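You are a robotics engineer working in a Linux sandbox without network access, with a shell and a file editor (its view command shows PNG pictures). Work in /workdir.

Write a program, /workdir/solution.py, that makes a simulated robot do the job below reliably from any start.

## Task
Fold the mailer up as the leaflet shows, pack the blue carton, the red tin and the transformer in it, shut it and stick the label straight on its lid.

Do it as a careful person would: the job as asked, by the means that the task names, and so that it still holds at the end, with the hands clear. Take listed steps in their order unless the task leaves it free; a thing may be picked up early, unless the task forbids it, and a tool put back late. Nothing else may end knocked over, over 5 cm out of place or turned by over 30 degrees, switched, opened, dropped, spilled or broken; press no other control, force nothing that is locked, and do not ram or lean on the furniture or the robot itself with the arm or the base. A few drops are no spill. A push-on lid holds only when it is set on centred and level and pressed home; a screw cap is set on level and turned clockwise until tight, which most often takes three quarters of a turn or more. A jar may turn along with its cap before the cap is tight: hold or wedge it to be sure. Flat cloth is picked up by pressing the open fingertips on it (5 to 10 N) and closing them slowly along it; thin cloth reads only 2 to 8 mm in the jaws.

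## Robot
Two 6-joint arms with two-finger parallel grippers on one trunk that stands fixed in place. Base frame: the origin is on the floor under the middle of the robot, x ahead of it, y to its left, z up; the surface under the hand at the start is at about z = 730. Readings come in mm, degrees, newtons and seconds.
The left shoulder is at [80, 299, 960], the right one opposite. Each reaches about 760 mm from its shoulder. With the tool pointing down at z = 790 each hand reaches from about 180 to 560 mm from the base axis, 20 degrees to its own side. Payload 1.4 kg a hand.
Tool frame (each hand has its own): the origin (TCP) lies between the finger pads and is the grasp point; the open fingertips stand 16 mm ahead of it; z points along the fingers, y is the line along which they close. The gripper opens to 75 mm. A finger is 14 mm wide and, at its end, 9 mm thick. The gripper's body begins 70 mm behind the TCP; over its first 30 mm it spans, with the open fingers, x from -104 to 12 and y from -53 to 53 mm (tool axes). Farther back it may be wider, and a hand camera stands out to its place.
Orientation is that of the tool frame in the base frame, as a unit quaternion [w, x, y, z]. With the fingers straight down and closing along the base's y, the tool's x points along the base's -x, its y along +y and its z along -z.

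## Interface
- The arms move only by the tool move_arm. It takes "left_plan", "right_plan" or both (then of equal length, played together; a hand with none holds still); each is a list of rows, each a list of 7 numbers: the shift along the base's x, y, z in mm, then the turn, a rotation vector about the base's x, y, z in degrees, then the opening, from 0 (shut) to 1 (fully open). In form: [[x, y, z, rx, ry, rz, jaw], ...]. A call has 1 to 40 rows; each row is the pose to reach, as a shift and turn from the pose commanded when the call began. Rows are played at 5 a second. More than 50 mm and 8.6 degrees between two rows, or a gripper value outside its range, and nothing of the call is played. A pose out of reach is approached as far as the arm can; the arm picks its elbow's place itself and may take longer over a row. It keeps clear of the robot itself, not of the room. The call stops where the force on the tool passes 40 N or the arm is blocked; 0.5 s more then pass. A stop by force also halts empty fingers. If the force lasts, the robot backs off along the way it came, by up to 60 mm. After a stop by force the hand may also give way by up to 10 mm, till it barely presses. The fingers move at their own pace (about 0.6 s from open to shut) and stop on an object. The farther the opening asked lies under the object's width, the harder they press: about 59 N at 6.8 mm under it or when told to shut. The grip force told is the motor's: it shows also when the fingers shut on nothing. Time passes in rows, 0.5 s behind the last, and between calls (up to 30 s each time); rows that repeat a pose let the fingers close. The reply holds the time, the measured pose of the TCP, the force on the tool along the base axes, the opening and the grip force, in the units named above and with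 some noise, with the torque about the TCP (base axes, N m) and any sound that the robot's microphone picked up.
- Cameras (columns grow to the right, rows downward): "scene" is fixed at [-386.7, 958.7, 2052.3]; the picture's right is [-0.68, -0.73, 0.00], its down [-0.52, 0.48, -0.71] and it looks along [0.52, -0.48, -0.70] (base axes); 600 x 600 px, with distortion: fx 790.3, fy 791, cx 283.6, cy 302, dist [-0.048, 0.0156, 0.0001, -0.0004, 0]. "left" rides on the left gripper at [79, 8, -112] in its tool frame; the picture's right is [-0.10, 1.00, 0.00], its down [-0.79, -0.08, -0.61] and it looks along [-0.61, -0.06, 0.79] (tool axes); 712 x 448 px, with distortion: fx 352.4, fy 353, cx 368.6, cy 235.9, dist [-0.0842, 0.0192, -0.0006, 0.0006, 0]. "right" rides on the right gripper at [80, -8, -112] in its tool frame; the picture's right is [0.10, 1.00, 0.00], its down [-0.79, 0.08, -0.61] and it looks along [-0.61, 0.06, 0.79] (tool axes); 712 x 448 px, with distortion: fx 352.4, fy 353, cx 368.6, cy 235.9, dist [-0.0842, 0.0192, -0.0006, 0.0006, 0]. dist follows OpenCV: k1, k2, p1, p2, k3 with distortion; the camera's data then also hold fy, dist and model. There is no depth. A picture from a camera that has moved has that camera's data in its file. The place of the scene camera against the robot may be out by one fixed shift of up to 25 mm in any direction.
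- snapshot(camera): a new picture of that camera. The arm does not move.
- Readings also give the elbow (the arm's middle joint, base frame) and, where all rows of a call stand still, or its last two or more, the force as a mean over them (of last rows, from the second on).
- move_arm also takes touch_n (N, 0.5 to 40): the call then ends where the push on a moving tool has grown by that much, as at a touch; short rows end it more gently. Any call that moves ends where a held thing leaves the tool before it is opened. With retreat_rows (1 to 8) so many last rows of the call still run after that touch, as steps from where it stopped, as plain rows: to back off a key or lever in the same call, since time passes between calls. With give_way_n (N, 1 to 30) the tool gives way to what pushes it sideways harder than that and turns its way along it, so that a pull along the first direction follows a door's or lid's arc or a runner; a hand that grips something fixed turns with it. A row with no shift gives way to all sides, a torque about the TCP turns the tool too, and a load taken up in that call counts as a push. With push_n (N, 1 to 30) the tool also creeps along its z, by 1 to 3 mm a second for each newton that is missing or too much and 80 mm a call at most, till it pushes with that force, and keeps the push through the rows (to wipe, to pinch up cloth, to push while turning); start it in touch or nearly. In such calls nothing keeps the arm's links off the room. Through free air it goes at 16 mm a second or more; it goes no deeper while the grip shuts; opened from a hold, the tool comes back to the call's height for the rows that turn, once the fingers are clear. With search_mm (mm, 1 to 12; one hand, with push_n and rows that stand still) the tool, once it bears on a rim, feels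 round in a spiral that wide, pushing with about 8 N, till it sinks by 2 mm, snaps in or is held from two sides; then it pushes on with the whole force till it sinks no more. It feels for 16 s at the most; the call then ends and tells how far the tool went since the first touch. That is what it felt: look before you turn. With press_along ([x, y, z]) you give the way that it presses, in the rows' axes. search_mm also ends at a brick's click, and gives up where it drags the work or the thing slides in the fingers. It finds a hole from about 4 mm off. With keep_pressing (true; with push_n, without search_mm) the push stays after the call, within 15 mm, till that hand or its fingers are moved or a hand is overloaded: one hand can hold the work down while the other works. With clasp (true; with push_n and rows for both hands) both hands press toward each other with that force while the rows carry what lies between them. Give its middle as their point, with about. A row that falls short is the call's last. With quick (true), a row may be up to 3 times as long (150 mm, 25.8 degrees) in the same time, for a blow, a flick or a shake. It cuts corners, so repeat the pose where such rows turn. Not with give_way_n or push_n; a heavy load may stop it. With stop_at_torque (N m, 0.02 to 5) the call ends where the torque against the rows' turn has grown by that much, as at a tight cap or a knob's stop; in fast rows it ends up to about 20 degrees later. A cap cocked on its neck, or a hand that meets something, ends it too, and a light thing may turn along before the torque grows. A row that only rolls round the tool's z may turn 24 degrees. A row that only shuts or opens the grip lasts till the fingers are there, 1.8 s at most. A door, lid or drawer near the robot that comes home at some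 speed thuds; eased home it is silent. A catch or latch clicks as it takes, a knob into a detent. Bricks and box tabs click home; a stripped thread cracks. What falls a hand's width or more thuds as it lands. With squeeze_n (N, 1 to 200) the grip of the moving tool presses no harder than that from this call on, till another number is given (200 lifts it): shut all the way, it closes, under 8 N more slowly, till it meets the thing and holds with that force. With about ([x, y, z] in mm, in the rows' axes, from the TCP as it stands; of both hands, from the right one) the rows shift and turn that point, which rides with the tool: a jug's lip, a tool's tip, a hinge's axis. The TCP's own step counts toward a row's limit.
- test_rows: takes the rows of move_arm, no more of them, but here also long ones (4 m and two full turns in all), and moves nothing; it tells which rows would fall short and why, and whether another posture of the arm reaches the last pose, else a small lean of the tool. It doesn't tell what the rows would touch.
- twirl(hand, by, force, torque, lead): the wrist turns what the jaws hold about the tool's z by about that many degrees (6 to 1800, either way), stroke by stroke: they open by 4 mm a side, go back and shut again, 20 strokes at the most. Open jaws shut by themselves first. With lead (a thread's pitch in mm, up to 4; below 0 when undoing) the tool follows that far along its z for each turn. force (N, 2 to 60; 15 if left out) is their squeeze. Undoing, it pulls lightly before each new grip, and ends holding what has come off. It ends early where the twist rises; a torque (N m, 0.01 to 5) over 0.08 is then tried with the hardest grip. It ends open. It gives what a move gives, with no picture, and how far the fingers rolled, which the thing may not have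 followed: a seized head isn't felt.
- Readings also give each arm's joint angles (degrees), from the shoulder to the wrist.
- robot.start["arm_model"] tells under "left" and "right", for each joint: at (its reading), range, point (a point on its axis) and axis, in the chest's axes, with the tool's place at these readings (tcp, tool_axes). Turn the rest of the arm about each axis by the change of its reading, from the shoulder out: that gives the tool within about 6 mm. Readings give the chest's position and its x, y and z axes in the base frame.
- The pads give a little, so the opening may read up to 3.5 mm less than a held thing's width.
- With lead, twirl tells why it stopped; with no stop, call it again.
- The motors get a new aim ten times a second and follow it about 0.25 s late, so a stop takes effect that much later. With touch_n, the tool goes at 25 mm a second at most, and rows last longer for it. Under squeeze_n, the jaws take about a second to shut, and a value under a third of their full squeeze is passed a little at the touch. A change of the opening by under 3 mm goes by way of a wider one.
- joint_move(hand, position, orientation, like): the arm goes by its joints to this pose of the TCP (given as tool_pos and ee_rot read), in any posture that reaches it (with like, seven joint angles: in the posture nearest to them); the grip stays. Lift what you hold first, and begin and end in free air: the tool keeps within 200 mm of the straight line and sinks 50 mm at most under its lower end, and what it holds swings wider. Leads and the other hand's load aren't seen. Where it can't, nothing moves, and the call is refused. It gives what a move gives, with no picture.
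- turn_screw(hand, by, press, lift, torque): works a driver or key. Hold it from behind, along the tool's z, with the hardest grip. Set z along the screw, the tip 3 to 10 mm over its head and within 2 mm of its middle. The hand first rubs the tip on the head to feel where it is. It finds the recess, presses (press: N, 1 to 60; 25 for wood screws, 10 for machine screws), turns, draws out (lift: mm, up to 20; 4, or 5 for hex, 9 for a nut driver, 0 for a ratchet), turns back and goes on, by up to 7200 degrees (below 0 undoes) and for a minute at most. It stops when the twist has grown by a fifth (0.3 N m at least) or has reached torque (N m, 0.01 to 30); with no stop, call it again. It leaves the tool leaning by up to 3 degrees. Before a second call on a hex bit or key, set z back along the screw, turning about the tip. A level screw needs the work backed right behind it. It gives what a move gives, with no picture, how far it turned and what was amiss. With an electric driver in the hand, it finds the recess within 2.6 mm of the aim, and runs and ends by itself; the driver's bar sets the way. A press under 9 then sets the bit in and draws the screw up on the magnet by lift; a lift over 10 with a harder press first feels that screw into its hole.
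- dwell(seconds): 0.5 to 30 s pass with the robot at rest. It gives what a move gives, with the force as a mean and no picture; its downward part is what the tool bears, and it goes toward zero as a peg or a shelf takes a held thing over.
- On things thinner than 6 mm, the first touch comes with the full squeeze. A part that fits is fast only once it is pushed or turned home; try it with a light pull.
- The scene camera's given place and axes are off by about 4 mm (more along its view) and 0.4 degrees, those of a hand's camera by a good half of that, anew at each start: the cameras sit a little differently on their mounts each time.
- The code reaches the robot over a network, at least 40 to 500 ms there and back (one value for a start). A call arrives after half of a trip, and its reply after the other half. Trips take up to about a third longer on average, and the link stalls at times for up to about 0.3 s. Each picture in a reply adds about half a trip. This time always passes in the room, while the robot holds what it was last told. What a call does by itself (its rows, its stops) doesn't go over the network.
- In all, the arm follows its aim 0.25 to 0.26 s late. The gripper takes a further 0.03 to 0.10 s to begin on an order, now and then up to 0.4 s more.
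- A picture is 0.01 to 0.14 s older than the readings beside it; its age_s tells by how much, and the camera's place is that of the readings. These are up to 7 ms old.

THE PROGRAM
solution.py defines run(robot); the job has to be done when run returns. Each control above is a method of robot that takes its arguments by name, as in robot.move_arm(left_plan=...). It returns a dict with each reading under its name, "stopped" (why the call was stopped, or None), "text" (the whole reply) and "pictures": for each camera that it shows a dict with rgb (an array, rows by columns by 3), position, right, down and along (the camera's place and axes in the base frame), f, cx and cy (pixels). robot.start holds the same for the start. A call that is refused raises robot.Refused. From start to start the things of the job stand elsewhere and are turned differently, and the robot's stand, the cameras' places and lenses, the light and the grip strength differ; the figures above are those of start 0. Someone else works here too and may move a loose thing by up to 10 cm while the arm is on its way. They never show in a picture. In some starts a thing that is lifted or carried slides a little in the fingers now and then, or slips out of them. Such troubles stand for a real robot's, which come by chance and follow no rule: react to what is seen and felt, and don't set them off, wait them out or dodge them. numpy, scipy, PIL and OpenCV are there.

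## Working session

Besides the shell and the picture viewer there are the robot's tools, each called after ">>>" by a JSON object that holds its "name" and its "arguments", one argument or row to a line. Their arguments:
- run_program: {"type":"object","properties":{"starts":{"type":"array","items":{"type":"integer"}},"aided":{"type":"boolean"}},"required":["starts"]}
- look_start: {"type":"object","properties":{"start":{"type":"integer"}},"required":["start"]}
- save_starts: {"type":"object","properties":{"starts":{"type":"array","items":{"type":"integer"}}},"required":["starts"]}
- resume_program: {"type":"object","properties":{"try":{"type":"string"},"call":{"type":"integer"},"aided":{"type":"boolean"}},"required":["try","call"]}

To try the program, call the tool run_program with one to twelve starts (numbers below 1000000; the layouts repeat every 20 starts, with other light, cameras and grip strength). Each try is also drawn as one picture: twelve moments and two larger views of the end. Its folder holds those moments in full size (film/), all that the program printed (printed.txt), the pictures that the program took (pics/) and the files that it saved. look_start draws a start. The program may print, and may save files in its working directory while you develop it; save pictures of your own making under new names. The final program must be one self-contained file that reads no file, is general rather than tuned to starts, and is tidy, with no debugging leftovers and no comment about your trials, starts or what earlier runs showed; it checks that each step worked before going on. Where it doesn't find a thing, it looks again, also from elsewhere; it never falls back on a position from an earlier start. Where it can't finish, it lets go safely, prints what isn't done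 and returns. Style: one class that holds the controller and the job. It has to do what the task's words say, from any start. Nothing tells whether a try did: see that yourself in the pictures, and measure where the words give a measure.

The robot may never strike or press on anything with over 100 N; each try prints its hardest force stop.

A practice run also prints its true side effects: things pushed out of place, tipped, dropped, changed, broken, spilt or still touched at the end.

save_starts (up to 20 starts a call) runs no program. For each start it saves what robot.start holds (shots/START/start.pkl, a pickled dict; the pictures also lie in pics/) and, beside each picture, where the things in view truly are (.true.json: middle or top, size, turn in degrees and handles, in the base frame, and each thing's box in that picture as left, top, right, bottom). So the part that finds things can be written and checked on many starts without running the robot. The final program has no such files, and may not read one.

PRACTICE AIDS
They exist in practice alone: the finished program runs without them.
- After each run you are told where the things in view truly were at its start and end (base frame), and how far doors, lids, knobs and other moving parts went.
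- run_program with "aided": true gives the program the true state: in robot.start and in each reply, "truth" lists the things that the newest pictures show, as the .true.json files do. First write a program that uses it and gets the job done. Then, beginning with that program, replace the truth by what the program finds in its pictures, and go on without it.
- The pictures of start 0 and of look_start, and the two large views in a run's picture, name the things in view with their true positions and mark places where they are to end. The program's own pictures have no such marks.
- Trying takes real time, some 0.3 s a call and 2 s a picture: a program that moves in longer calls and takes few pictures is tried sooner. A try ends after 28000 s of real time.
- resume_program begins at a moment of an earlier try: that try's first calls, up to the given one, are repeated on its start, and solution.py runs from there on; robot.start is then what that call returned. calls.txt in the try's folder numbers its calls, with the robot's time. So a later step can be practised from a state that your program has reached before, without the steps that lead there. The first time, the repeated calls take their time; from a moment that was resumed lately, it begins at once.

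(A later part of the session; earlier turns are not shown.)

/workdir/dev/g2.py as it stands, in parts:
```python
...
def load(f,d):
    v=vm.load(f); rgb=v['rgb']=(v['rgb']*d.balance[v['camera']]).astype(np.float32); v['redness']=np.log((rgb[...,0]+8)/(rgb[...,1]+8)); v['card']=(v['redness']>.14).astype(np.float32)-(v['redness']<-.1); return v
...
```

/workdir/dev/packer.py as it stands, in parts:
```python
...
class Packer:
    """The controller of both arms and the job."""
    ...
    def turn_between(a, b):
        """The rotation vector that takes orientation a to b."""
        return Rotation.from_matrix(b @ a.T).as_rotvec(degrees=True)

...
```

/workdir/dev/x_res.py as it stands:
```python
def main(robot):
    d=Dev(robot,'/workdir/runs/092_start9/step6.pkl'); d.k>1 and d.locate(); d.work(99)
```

View /workdir/pics/m.png

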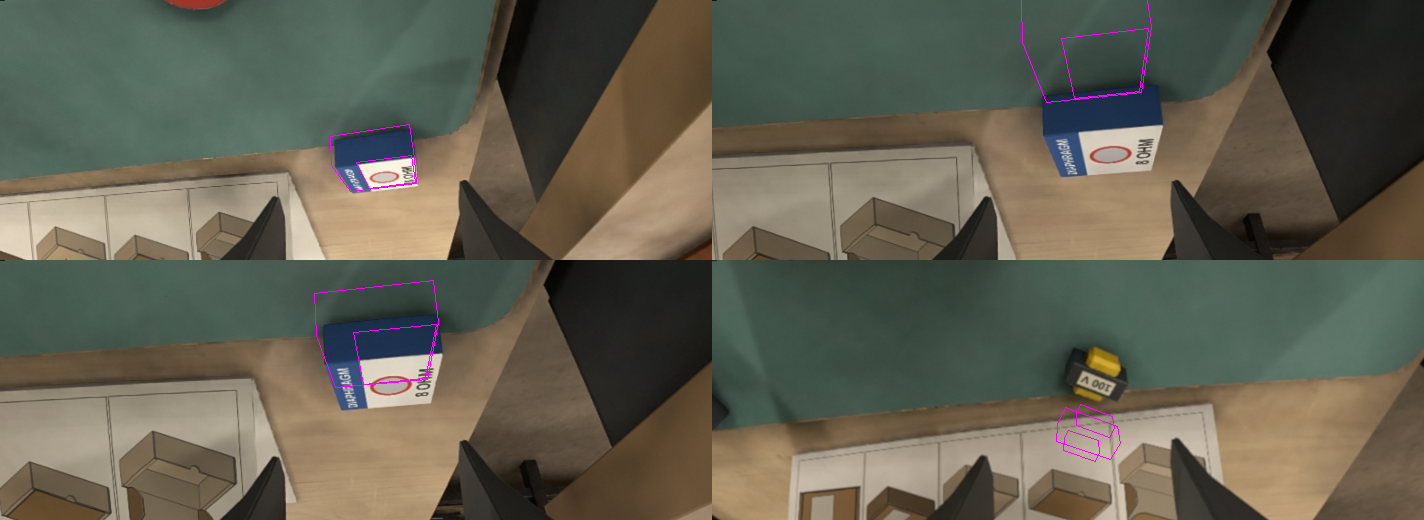

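```bash
cd /workdir; cat > /tmp/t10.py <<'E'
import sys,glob,pickle; sys.path.insert(0,'/workdir/dev')
from dry import *
for n,ks in ((33,range(180,216,2)),(22,range(264,282,2))):
  ref=None
  for k in ks:
    v=pickle.load(open('/workdir/runs/097_start%d/views/%d_left.pkl'%(n,k),'rb')); o,R=v['mount']
    if ref is None: ref=R
    print(n,k,np.degrees(v['q']),o,Packer.turn_between(ref,R))
E
python3 /tmp/t10.py; sed -n 185,190p runs/097_start33/calls.txt
```

```text
33 180 [ -9.   28.6  76.7  64.5  90.8 -14.1] [  79.6    7.4 -111.1] [0. 0. 0.]
33 182 [-21.3  26.9  94.7  48.5  93.3   3.4] [  79.6    8.3 -111.6] [0.  0.  0.1]
33 184 [-5.2 34.2 83.1 52.5 91.4 -9.9] [  80.1    7.7 -111.1] [-0.1 -0.1  0.1]
33 186 [-12.1  47.1  67.4  39.2  86.9 -15.7] [  80.1    7.7 -111.3] [-0.  -0.   0.1]
33 188 [-8.9 70.9 26.3 49.8 90.6 -9. ] [  80.2    7.9 -111.8] [-0.  -0.   0.2]
33 190 [-12.1  53.5  58.5  43.2  86.9 -15.8] [  78.1    8.1 -113.1] [-0.2 -0.7  0. ]
33 192 [-11.2  54.9  39.5  75.4  90.4 -16.2] [  79.9    7.9 -111.2] [-0.  -0.   0.1]
33 194 [-11.6  48.3  65.7  40.2  87.1 -15.7] [  80.5    7.4 -111.2] [-0.   0.   0.1]
33 196 [-8.8 69.3 28.9 48.1 91.4 -8.4] [  82.4    7.5 -110. ] [0.1 0.6 0.1]
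33 198 [-12.   52.8  58.2  43.3  87.3 -15.7] [  79.9    8.1 -110.6] [-0.1 -0.3  0.1]
33 200 [-12.5  37.3  84.8  31.8  87.1 -16.2] [  80.     7.8 -111.5] [0.1 0.1 0.1]
33 202 [-12.2  47.   67.5  38.7  87.  -16.2] [  80.1    7.7 -111.3] [-0.1 -0.   0.1]
33 204 [-8.9 70.4 27.7 49.3 90.6 -9.6] [  82.     7.8 -111.4] [0.2 0.7 0.1]
33 206 [-11.8  52.5  60.5  41.5  87.1 -15.5] [  78.7    7.9 -112.4] [-0.2 -0.4  0.1]
33 208 [-10.8  62.9  32.5  74.7  90.4 -15.9] [  79.7    7.6 -111.6] [-0. -0.  0.]
33 210 [-11.3  52.5  57.5  43.6  87.1 -15.6] [  79.7    7.8 -111.3] [-0.   0.1  0.2]
33 212 [-8.7 67.8 33.3 47.2 92.  -8. ] [  81.4    7.5 -111. ] [0.  0.3 0.1]
33 214 [-12.2  50.9  62.7  40.   87.2 -15.9] [  80.     7.7 -111. ] [ 0.2 -0.1  0. ]
22 264 [ 11.8  53.7  52.   71.   87.6 -19. ] [  79.5    7.4 -111. ] [0. 0. 0.]
22 266 [  8.1  38.3  84.1  39.2  81.5 -21.2] [  79.5    7.5 -111. ] [-0.  0.  0.]
22 268 [ 12.1  69.9  27.5  68.9  84.6 -16.5] [  80.2    6.9 -111.4] [ 0.   0.4 -0.1]
22 270 [  8.6  38.3  84.1  37.3  81.8 -20.5] [  79.7    7.6 -111.8] [ 0.1  0.1 -0.1]
22 272 [-2.5 34.6 84.8 57.3 89.7 -4.2] [  78.8    7.5 -111.3] [ 0.1 -0.2 -0. ]
22 274 [13.8 64.6 30.8 83.2 91.9 12.3] [  78.5    6.9 -111.8] [ 0.2 -0.9 -0. ]
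22 276 [ 13.1  65.   37.9  71.9  88.2 -14.4] [  79.5    7.8 -111.1] [-0.  -0.1 -0. ]
22 278 [ 11.7  51.9  57.5  67.5  87.8 -19.2] [  79.8    7.6 -111.2] [-0.   0.1  0.1]
22 280 [  8.2  39.4  82.   40.   81.5 -20.9] [  79.6    7.9 -111. ] [-0.1  0.1  0. ]
185 481.6 s move_arm
186 481.8 s snapshot
187 486.3 s move_arm
188 486.4 s snapshot
189 490.1 s move_arm
190 490.3 s snapshot
```

```bash
cd /workdir; ls; wc -l src/*; cat dev/mk.sh; cat dev/res.sh
```

```text
__pycache__
dev
pics
runs
shots
solution.py
src
start0
   82 src/a_head.py
  397 src/b_core.py
  384 src/c_vision.py
  448 src/d_fold.py
  249 src/e_pack.py
 1560 total
#!/bin/bash
# mk.sh [experiment files]: builds solution.py from src/ (+ dev wrapper when files are given)
cd /workdir; cat src/[a-e]_*.py > dev/packer.py
if [ $# -gt 0 ]; then cat dev/packer.py dev/wrap.py "$@" > solution.py; else cp dev/packer.py solution.py; fi; python3 -m py_compile solution.py
#!/bin/bash
# res.sh RUN K [LAST]: build a resume program
cd /workdir; printf "def main(robot):\n    d=Dev(robot,'/workdir/runs/$1/step$2.pkl'); d.k>1 and d.locate(); d.work(${3:-99})\n" > dev/x_res.py; dev/mk.sh dev/x_res.py
python3 -c "import pickle; print('call',pickle.load(open('runs/$1/step$2.pkl','rb'))['ncalls'])"
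```

```bash
cd /workdir; cat src/a_head.py src/b_core.py
```

```text
"""Folds a roll-end mailer, packs three goods in it, shuts it and sticks the label on its lid.

Lengths are in mm, angles in degrees, forces in N. The mailer's frame has its origin under the middle
of the floor panel, x toward the lid and y to the left. A fold angle is 0 where the card lies flat.
"""
import re
from collections import namedtuple
from itertools import product

import cv2
import numpy as np
from scipy.optimize import least_squares
from scipy.spatial.transform import Rotation

Waypoint = namedtuple("Waypoint", "pos rot jaw push", defaults=[np.zeros(3)])
Panel = namedtuple("Panel", "parent pivot axis outline")
Part = namedtuple("Part", "colour layer corners")
Good = namedtuple("Good", "parts half_size slot pitches offset")
Grasp = namedtuple("Grasp", "frame pitch width jaw height")

HANDS = ("left", "right")
SIDE = {"left": 1, "right": -1}
OTHER = {"left": "right", "right": "left"}
JOINTS = [0, 1, 3, 4, 5, 6]
STIFFNESS = np.array([290, 300, 320, 16, 15.5, 9])
DOWN = np.diag([-1.0, 1.0, -1.0])
WIDE = 75.0
TIP = 16.0
FINGERTIPS = np.array([[5.3, -39.5, 15.2], [5.3, 39.5, 15.2]])
# Spheres (x, y, z, radius) in the tool's frame: one finger, counted from its pad, and the rest of the hand.
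FINGER = np.array([(3, 4, 12, 4), (-3, 4, 12, 4), (1, 6, -6, 6), (-16, 6, -6, 6), (-3, 9, -30, 9), (-40, 9, -32, 9), (-75, 11, -55, 11)])
HAND = np.array([*product((-84, -46, -8), (-33, 0, 33), [-86], [25]), (-44, 0, -125, 34), (-44, 0, -166, 34),
                 (50, 0, -112, 12), (88, 0, -127, 20)])
WRIST = np.array([-44, 0, -166])

BOARD_Z = 741.0
CARD = 2.6
NEAREST = 340.0
EAR = [(62, 90), (115.5, 90), (113.5, 120), (99.5, 146), (66, 146), (62, 142)]
WING = [(119, 82), (226.2, 82), (208.1, 131.8), (168, 131.8), (151.3, 122.6), (137.3, 112.6), (128.2, 103.9), (122, 94)]
PANELS = {
    "floor": Panel(None, None, None, [(-59, -93), (59, -93), (59, 93), (-59, 93)]),
    "front": Panel("floor", (-59, 0), (0, 1, 0), [(-117.5, -90), (-59, -90), (-59, 90), (-117.5, 90)]),
    "back": Panel("floor", (59, 0), (0, -1, 0), [(59, -90), (117.5, -90), (117.5, 90), (59, 90)]),
    "lid": Panel("back", (117.5, 0), (0, -1, 0), [(117.5, -82), (232, -82), (232, 82), (117.5, 82)]),
    "flap": Panel("lid", (232, 0), (0, -1, 0), [
        (232, -78), (265, -78), (274, -75), (281, -69), (284, -60), (284, 60), (281, 69), (274, 75), (265, 78), (232, 78)]),
    **{f"{hand} {name}": Panel(parent.format(hand), (0, side * outline[0][1]), (side, 0, 0), np.multiply(outline, [1, side]))
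       for hand, side in SIDE.items() for name, parent, outline in (
           ("front ear", "front", np.multiply(EAR, [-1, 1])),
           ("back ear", "back", EAR),
           ("wing", "lid", WING),
           ("outer", "floor", [(-60.5, 93), (60.5, 93), (60.5, 151.5), (-60.5, 151.5)]),
           ("top", "{} outer", [(-56.7, 151.5), (56.7, 151.5), (56.4, 158.5), (-56.4, 158.5)]),
           ("inner", "{} top", [(-56.4, 158.5), (56.4, 158.5), (53.7, 215.6), (-53.7, 215.6)]))}}

# For each ear: the jaws' opening at first, and the tool's pitch, lean and yaw at -8, 40, 90 and 150 degrees of its sweep.
EAR_SWEEP = {
    "right back ear": (70, ((20, -60, 68), (2, -60, 60), (-19, -50, 82), (-24, -48, 90))),
    "right front ear": (34, ((-16, -48, 86), (-18, -52, 90), (-3, -52, 80), (5, -52, 76))),
    "left back ear": (50, ((12, 21, 84), (15, 27, 86), (-10, 32, 82), (-30, 35, 70))),
    "left front ear": (34, ((-17, 32, 76), (-20, 33, 82), (-10, 35, 86), (1, 36, 87)))}

# What stands around the flat mailer, as boxes with a margin: board, side bench, label feeder and the leaning leaflet.
FURNITURE = [((-500, -400, -50), (600, 400, -3)), ((-500, 379, 83), (330, 900, 128)), ((-500, 402, -50), (330, 900, 90)),
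             ((-400, 435, 0), (310, 900, 150)), ((-400, 480, 0), (310, 900, 450)), ((140, -341, 0), (272, -209, 80)),
             *(((295 + 0.7 * z, -335, -11), (560, 150, z + 20)) for z in range(0, 241, 30))]
SHELF = (-500, -900, 780), (178, 900, 885)

# Each good: its looks, half its size, its place in the mailer, the tool's pitches there, and how far behind its middle it is held.
GOODS = {
    "blue carton": Good([Part("blue", 0, list(product((-28, 28), (-28, 28), (-11, 11)))),
                         Part("grey", 1, list(product((-27, 27), (-27, 11), [11])))], (28, 28, 11), (24, 33), (36, 45), 8),
    "red tin": Good([Part("red", 0, [(25 * np.cos(a), 25 * np.sin(a), z) for a in np.arange(0, 6.28, 0.26) for z in (4, 10)])],
                    (25, 25, 10), (27, -34), (41, 47), 0),
    "transformer": Good([Part("yellow", 0, list(product((-13, 13), (8, 16.5), (-8, 8)))),
                         Part("yellow", 0, list(product((-13, 13), (-16.5, -8), (-8, 8)))),
                         Part("grey", 0, list(product((-22, 22), (-8, 8), (-11, 11))))], (22, 17, 11), (-26, -30), (14, 17), 0)}
GRIP = np.array([0, 0, 13.0])
LABEL = [Part("white", 0, list(product((-45, 45), (-35, 35), [0])))]
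LABEL_AT = (2, -18)


class Packer:
    """The controller of both arms and the job."""

    class Failed(Exception):
        """A step of the job could not be done."""

    def __init__(self, robot):
        self.robot = robot
        self.state = robot.start
        self.chest = np.array(robot.start["chest position"], float)
        self.model = {h: self.read_model(robot.start["arm_model"][h]) for h in HANDS}
        self.error = {h: np.zeros(21) for h in HANDS}
        self.command = {h: self.read_pose(h) for h in HANDS}
        self.jaw = dict.fromkeys(HANDS, WIDE)
        self.goal = dict.fromkeys(HANDS)
        self.drifted = False
        self.clicked = False
        self.balance = {h: self.white_balance(robot.start["pictures"][h]["rgb"]) for h in HANDS} | {"scene": np.ones(3)}
        self.goods = {}
        self.marks = self.outline_marks()
        self.box = np.zeros(3)
        self.home = np.zeros(3)
        self.folds = dict.fromkeys(PANELS, 0.0)

    # ---- geometry

    @staticmethod
    def sin(angle):
        return np.sin(np.radians(angle))

    @staticmethod
    def cos(angle):
        return np.cos(np.radians(angle))

    @staticmethod
    def unit(v):
        v = np.asarray(v, float)
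        return v / (np.linalg.norm(v, axis=-1, keepdims=True) + 1e-12)

    @staticmethod
    def about(axis, radians):
        x, y, z = axis
        k = np.array([[0, -z, y], [z, 0, -x], [-y, x, 0]])
        return np.eye(3) + np.sin(radians) * k + (1 - np.cos(radians)) * k @ k

    def turn(self, x=0.0, y=0.0, z=0.0):
        return self.about(self.unit([x, y, z]), np.radians(np.linalg.norm([x, y, z])))

    @staticmethod
    def turn_between(a, b):
        """The rotation vector that takes orientation a to b."""
        return Rotation.from_matrix(b @ a.T).as_rotvec(degrees=True)

    def tilt(self, pitch, lean, yaw):
        """The tool pointing down, turned by yaw, then its rear end leant toward +y and pitched toward +x."""
        return self.turn(y=pitch) @ self.turn(x=-lean) @ self.turn(z=yaw) @ DOWN

    def blend(self, start, end, share):
        return self.turn(*(np.clip(share, 0, 1) * self.turn_between(start, end))) @ start

    # ---- the mailer's shape

    def frames(self, folds):
        """Each panel's turn and shift in the mailer's frame."""
        frames = {"floor": (np.eye(3), np.zeros(3))}
        for name, panel in PANELS.items():
            if panel.parent:
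                rot, shift = frames[panel.parent]
                fold = self.about(panel.axis, np.radians(folds.get(name, 0)))
                pivot = np.array([*panel.pivot, CARD / 2])
                frames[name] = rot @ fold, rot @ (pivot - fold @ pivot) + shift
        return frames

    def on(self, panel, folds, point, lying="floor"):
        """Where a point of the flat blank is at these folds, with one panel lying on the board."""
        frames = self.frames(folds)
        (rot, shift), (base, origin) = frames[panel], frames[lying]
        return (rot @ point + shift - origin) @ base

    def normal(self, panel, folds):
        """The direction in which a panel folds on."""
        return self.frames(folds)[panel][0][:, 2]

    def placed(self, points, box=None):
        """Points of the mailer's frame in the room."""
        x, y, yaw = self.box if box is None else box
        return np.asarray(points, float) @ self.turn(z=yaw).T + [x, y, BOARD_Z]

    def local(self, points):
        """Points of the room in the mailer's frame."""
        return (points - self.placed([0, 0, 0])) @ self.turn(z=self.box[2])

    # ---- the arms' kinematics

    def read_model(self, model):
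        return dict(
            at=np.radians(model["at"])[JOINTS], range=np.radians(model["range"])[JOINTS],
            point=np.array(model["point"])[JOINTS] + self.chest,
            axis=self.unit(np.array(model["axis"])[JOINTS]), tcp=np.array(model["tcp"]) + self.chest,
            axes=Rotation.from_matrix(np.array(model["tool_axes"]).T).as_matrix())

    def read_pose(self, hand):
        w, x, y, z = self.state[hand + "_ee_rot"]
        return np.array(self.state[hand + "_tool_pos"], float), Rotation.from_quat([x, y, z, w]).as_matrix()

    def chain(self, hand, q):
        """The tool's pose and each joint's point and axis at these angles."""
        model = self.model[hand]
        rot, shift, points, axes = np.eye(3), np.zeros(3), [], []
        for point, axis, angle in zip(model["point"], model["axis"], q - model["at"]):
            point, axis = rot @ point + shift, rot @ axis
            step = self.about(axis, angle)
            rot, shift = step @ rot, step @ (shift - point) + point
            points.append(point)
            axes.append(axis)
        return rot @ model["tcp"] + shift, rot @ model["axes"], np.array(points), np.array(axes)

    def limits(self, hand, margin):
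        return self.model[hand]["range"] + np.radians([margin, -margin])

    def solve(self, hand, pos, rot, q, offset=0.0, margin=0.0):
        """Joint angles for a pose, searched from q, and what is left of the error."""
        limits = self.limits(hand, margin)
        for _ in range(60):
            p, r, points, axes = self.chain(hand, q + offset)
            miss = np.r_[pos - p, np.radians(self.turn_between(r, rot)) * 200]
            if np.linalg.norm(miss) < 0.03:
                break
            jac = np.vstack([np.cross(axes, p - points).T, 200 * axes.T])
            free = ~(((q <= limits[:, 0]) & (jac.T @ miss < 0)) | ((q >= limits[:, 1]) & (jac.T @ miss > 0)))
            jac = jac * free
            step = np.linalg.solve(jac.T @ jac + 25 * np.eye(6), jac.T @ miss)
            q = np.clip(q + step * 0.3 / max(0.3, np.abs(step).max()), limits[:, 0], limits[:, 1])
        return q, np.linalg.norm(miss)

    def joints(self, hand):
        q = np.radians(self.state[hand + "_joint angles"])[JOINTS]
        return self.solve(hand, *self.read_pose(hand), q)[0]

    def true_pose(self, hand, q, error=None):
        """Where the tool really is at these joint readings.

        The error holds the joints' offsets, the shift and lean of the arm's base, the shift and turn
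        of the camera on its mount, and the shift of the fingertips."""
        error = self.error[hand] if error is None else error
        pos, rot = self.chain(hand, q + np.radians(error[:6]))[:2]
        base, lean = self.model[hand]["point"][0], self.turn(*error[9:12])
        return lean @ (pos + rot @ error[18:21] - base) + base + error[6:9], lean @ rot

    def true_joints(self, hand, pos, rot, q):
        """The joint readings at which the tool really has this pose, and the miss."""
        error = self.error[hand]
        base, lean = self.model[hand]["point"][0], self.turn(*error[9:12])
        pos = lean.T @ (pos - rot @ error[18:21] - base - error[6:9]) + base
        return self.solve(hand, pos, lean.T @ rot, q, np.radians(error[:6]), margin=1.5)

    def pose(self, hand):
        return self.true_pose(hand, self.joints(hand))

    def aim(self, hand):
        """The true pose that the hand is now commanded to."""
        return self.true_pose(hand, self.solve(hand, *self.command[hand], self.joints(hand))[0])

    def fingertip(self, hand, on_tool=(0, 0, TIP)):
        """Where a point of the tool is, in the mailer's frame."""
        pos, rot = self.pose(hand)
        return self.local(pos + rot @ on_tool)

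    def posture(self, hand, pos, rot):
        """The joint readings for a pose and how far they stay from their ends; below zero where it is out of reach."""
        q, miss = self.true_joints(hand, pos, rot, self.model[hand]["at"])
        limits = self.model[hand]["range"]
        return q, np.degrees(np.r_[q - limits[:, 0], limits[:, 1] - q, q[2] - np.radians(21)]).min() if miss < 0.5 else -5 - miss

    def width(self, hand):
        return self.state[hand + "_width"]

    # ---- motion

    def at(self, point, rot, jaw=0.0, on_tool=(0, 0, TIP), push=(0, 0, 0)):
        """The waypoint that puts a point of the tool at a point of the mailer's frame, pushing as told."""
        yaw = self.turn(z=self.box[2])
        return Waypoint(self.placed(point) - yaw @ rot @ on_tool, yaw @ rot, jaw, yaw @ push)

    @staticmethod
    def moved(waypoint, shift=(0, 0, 0), back=0.0):
        """The waypoint shifted in the room and drawn back along the fingers."""
        return waypoint._replace(pos=waypoint.pos + shift - back * waypoint.rot[:, 2])

    def go(self, hand, path, **options):
        self.move({hand: path}, **options)

    def both(self, path_of, **options):
        self.move({hand: path_of(hand) for hand in HANDS}, **options)

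    def move(self, paths, step=35.0, hold=0, **options):
        """Takes one hand or both through lists of waypoints, and then holds still for some rows."""
        last = {h: self.goal[h] or Waypoint(*self.aim(h), self.jaw[h]) for h in paths}
        joints = {h: self.joints(h) for h in paths}
        rows = []
        for k in range(max(map(len, paths.values()))):
            goal = {h: Waypoint(*path[min(k, len(path) - 1)]) for h, path in paths.items()}
            swings = {h: self.swing(h, last[h], goal[h], joints[h]) for h in paths}
            count = int(np.ceil(max(max(
                np.linalg.norm(goal[h].pos - last[h].pos) / step, swings[h][0] / 7,
                np.linalg.norm(goal[h].push - last[h].push) / 4, 0.5) for h in paths)))
            for share in np.arange(1, count + 1) / count:
                row = {}
                for h in paths:
                    pos = last[h].pos + share * (goal[h].pos - last[h].pos)
                    push = last[h].push + share * (goal[h].push - last[h].push)
                    joints[h], miss = self.true_joints(h, pos, swings[h][1](share), joints[h])
                    if miss > 40:
                        raise self.Failed(f"the {h} hand cannot reach {np.round(pos)}")
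                    row[h] = Waypoint(*self.chain(h, self.braced(h, joints[h], push))[:2], goal[h].jaw)
                rows.append(row)
            last = goal
        self.goal.update(last)
        self.play(rows + rows[-1:] * hold, **options)

    def swing(self, hand, start, goal, q):
        """How far the tool turns between two waypoints, and its orientation on the way.

        A wide turn follows the joints, so that the wrist takes the way round that it can."""
        turn = np.linalg.norm(self.turn_between(start.rot, goal.rot))
        if turn < 60:
            return turn, lambda share: self.blend(start.rot, goal.rot, share)
        end = self.posture(hand, goal.pos, goal.rot)[0]

        def between(share):
            return self.true_pose(hand, q + share * (end - q))[1] if share < 1 else goal.rot

        return 10 * max(np.linalg.norm(self.turn_between(between(k / 10), between((k + 1) / 10)))
                        for k in range(10)), between

    def braced(self, hand, q, push):
        """The joint command under which the soft joints stay at q while the fingertips push."""
        pos, rot, points, axes = self.chain(hand, q)
        q = q + np.cross(axes, pos + TIP * rot[:, 2] - points) @ push / 1000 / STIFFNESS
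        return np.clip(q, *self.limits(hand, 1.0).T)

    def spaced(self, rows):
        """The rows, with more between them where a step would be longer than the robot takes."""
        last, spaced = {h: Waypoint(*self.command[h], 0) for h in HANDS}, []
        for row in rows:
            count = int(max(max(np.linalg.norm(w.pos - last[h].pos) / 48,
                                np.linalg.norm(self.turn_between(last[h].rot, w.rot)) / 8.4) for h, w in row.items())) + 1
            spaced += [{h: Waypoint(last[h].pos + share * (w.pos - last[h].pos), self.blend(last[h].rot, w.rot, share), w.jaw)
                        for h, w in row.items()} for share in np.arange(1, count + 1) / count]
            last.update(row)
        return spaced

    def play(self, rows, **options):
        """Plays rows of commanded poses, and goes on where card leaving the jaws or a slight shortfall cuts a call."""
        cuts = 0
        while rows:
            rows = self.spaced(rows)
            part = rows[:40]
            self.state = self.robot.move_arm(**options, **{
                h + "_plan": [[float(v) for v in (*(row[h].pos - self.command[h][0]),
                                                  *self.turn_between(self.command[h][1], row[h].rot), row[h].jaw / WIDE)]
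                              for row in part] for h in part[0]})
            text, stopped = self.state["text"], self.state["stopped"]
            self.clicked |= "click" in text
            short = re.search(r"short by ([\d.]+) mm", text)
            if not stopped and not short:
                for h, last in part[-1].items():
                    self.command[h], self.jaw[h] = last[:2], last.jaw
                rows = rows[40:]
                continue
            named = re.search(r"row (\d+)", text)
            cut = min(int(named[1]), len(part)) - 1 if named else len(part) - 1
            for h, last in part[cut].items():
                self.command[h], self.jaw[h] = last[:2], last.jaw
            reset = [h for h in HANDS if stopped or f"{h} hand out of reach" in text]
            rows = [{**{h: Waypoint(*self.command[h], self.jaw[h]) for h in reset}, **row} for row in rows[cut:]]
            self.command.update({h: self.read_pose(h) for h in reset})
            self.drifted, cuts = True, cuts + 1
            if cuts > 8 or not ("left the tool" in (stopped or "") or short and float(short[1]) < 15):
                self.goal = dict.fromkeys(HANDS)
                raise self.Failed(stopped or "a pose was out of reach")
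            rows = rows[1:] if short else rows

    def wait(self, seconds):
        self.state = self.robot.dwell(seconds=seconds)
        self.clicked |= "click" in self.state["text"]

    def resync(self):
        """After a stop, tells the robot anew which poses its free hands are commanded to."""
        for hand in HANDS * self.drifted:
            pos, rot = self.command[hand]
            try:
                self.state = self.robot.joint_move(
                    hand=hand, position=pos.tolist(), orientation=np.roll(Rotation.from_matrix(rot).as_quat(), 1).tolist(),
                    like=self.state[hand + "_joint angles"])
            except self.robot.Refused:
                return
        self.drifted = False

    def settle(self, hand, goal, tolerance=0.6, tries=3):
        """Goes to a waypoint in free air, takes out what the soft joints leave of the way, and tells how much."""
        self.go(hand, [goal], hold=1)
        for _ in range(tries):
            now, aim = self.pose(hand), self.aim(hand)
            if np.linalg.norm(goal.pos - now[0]) < tolerance:
                break
            self.go(hand, [(aim[0] + 0.8 * (goal.pos - now[0]), aim[1], goal.jaw)], hold=1)
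        return self.aim(hand)[0] - goal.pos

    def here(self, hand, jaw=None):
        return Waypoint(*self.pose(hand), self.jaw[hand] if jaw is None else jaw)

    def parked(self, hand):
        return Waypoint(np.array([270.0, SIDE[hand] * 330 + 30, 1000.0]), DOWN, self.jaw[hand])

    def via(self, hand, rot, jaw=0.0):
        """The way to a new orientation: a wide turn is made upright and well beside the mailer."""
        def upright(r):
            return self.about(self.unit(np.cross(r[:, 2], [0, 0, -1])), np.arccos(np.clip(-r[2, 2], -1, 1))) @ r

        now, then = upright(self.aim(hand)[1]), upright(rot)
        if np.linalg.norm(self.turn_between(now, then)) < 50:
            return []
        beside = self.placed([0, SIDE[hand] * 245, 165])
        return [Waypoint(beside, now, jaw), Waypoint(beside, then, jaw)]

    def reach(self, hand, path, **options):
        self.go(hand, self.via(hand, path[0].rot, path[0].jaw) + path, **options)

    # ---- keeping clear

    def obstacles(self, but=None):
        """The furniture, the mailer's panels and the goods as boxes: orientations, middles and half sizes."""
        boxes = [(self.turn(z=self.home[2]), self.placed(np.add(low, high) / 2, self.home), np.subtract(high, low) / 2)
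                 for low, high in FURNITURE]
        boxes.append((np.eye(3), np.mean(SHELF, 0), np.ptp(SHELF, 0) / 2))
        for name, (rot, shift) in self.frames(self.folds).items():
            low, high = np.min(PANELS[name].outline, 0), np.max(PANELS[name].outline, 0)
            boxes.append((self.turn(z=self.box[2]) @ rot, self.placed(rot @ [*(low + high) / 2, CARD / 2] + shift),
                          [*(high - low) / 2, 0 if name == "floor" else CARD]))
        boxes += [(self.attitude(pose), pose[:3], GOODS[name].half_size) for name, pose in self.goods.items() if name != but]
        return [np.array(column) for column in zip(*boxes)]

    @staticmethod
    def gap(spheres, boxes):
        rots, middles, halves = boxes
        out = np.abs(np.einsum("sbi,bij->sbj", spheres[:, None, :3] - middles, rots)) - halves
        return np.min(np.linalg.norm(np.maximum(out, 0), axis=2) + np.minimum(out.max(2), 0) - spheres[:, 3:])

    def room(self, hand, waypoint, boxes, load=0.0):
        """The least of the hand's distance to the boxes and of what its joints have left."""
        pos, rot, jaw = waypoint[:3]
        own = np.vstack([*((FINGER + [0, jaw / 2, 0, 0]) * [1, side, 1, 1] for side in (1, -1)), HAND, [*GRIP, load]])
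        room = self.gap(np.c_[own[:, :3] @ rot.T + pos, own[:, 3]], boxes)
        if room < -8:
            return room - 50
        q, slack = self.posture(hand, pos, rot)
        tcp, axes, points, _ = self.chain(hand, q + np.radians(self.error[hand][:6]))
        motor = pos + rot @ WRIST + np.outer([1.2, 2], points[4] - tcp - axes @ WRIST)
        return min(room, self.gap(np.c_[motor, [36, 36]], boxes), slack + 1)

    @staticmethod
    def best(choices, room_of, enough=4.0):
        """The first choice with enough room, or else the roomiest."""
        tried = []
        for choice in choices:
            tried.append((room_of(choice), choice))
            if tried[-1][0] >= enough:
                break
        return max(tried, key=lambda pair: pair[0])

    def travel(self, hand, goal, holding=None, **options):
        """Goes to a waypoint by the first of a few ways that is clear: straight, round the mailer's side, or over the top."""
        start, boxes = Waypoint(*self.aim(hand), goal.jaw), self.obstacles(holding)

        def aside(waypoint):
            x, y, z = self.local(waypoint.pos)
            return waypoint._replace(pos=self.placed([x, SIDE[hand] * max(SIDE[hand] * y, 250), max(z, 120)]))

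        def above(waypoint, z):
            return self.moved(waypoint, [0, 0, max(0, BOARD_Z + z - waypoint.pos[2])])

        def room_of(way):
            rooms = [99]
            for a, b in zip([start] + way, way):
                turn, between = self.swing(hand, a, b, self.posture(hand, a.pos, a.rot)[0])
                count = int(max(np.linalg.norm(b.pos - a.pos) / 30, turn / 12)) + 1
                rooms += [self.room(hand, (a.pos + k / count * (b.pos - a.pos), between(k / count), goal.jaw), boxes, 34)
                          for k in range(1, count + 1)]
            return min(rooms[:-1])

        middle = Waypoint((start.pos + goal.pos) / 2, self.blend(start.rot, goal.rot, 0.5), goal.jaw)
        ways = [[], [aside(middle)], [aside(start)], [aside(goal)], [aside(start), aside(goal)],
                *([above(start, z), above(goal, z)] for z in (170, 220, 280))]
        self.go(hand, self.best((way + [goal] for way in ways), room_of)[1], **options)
```

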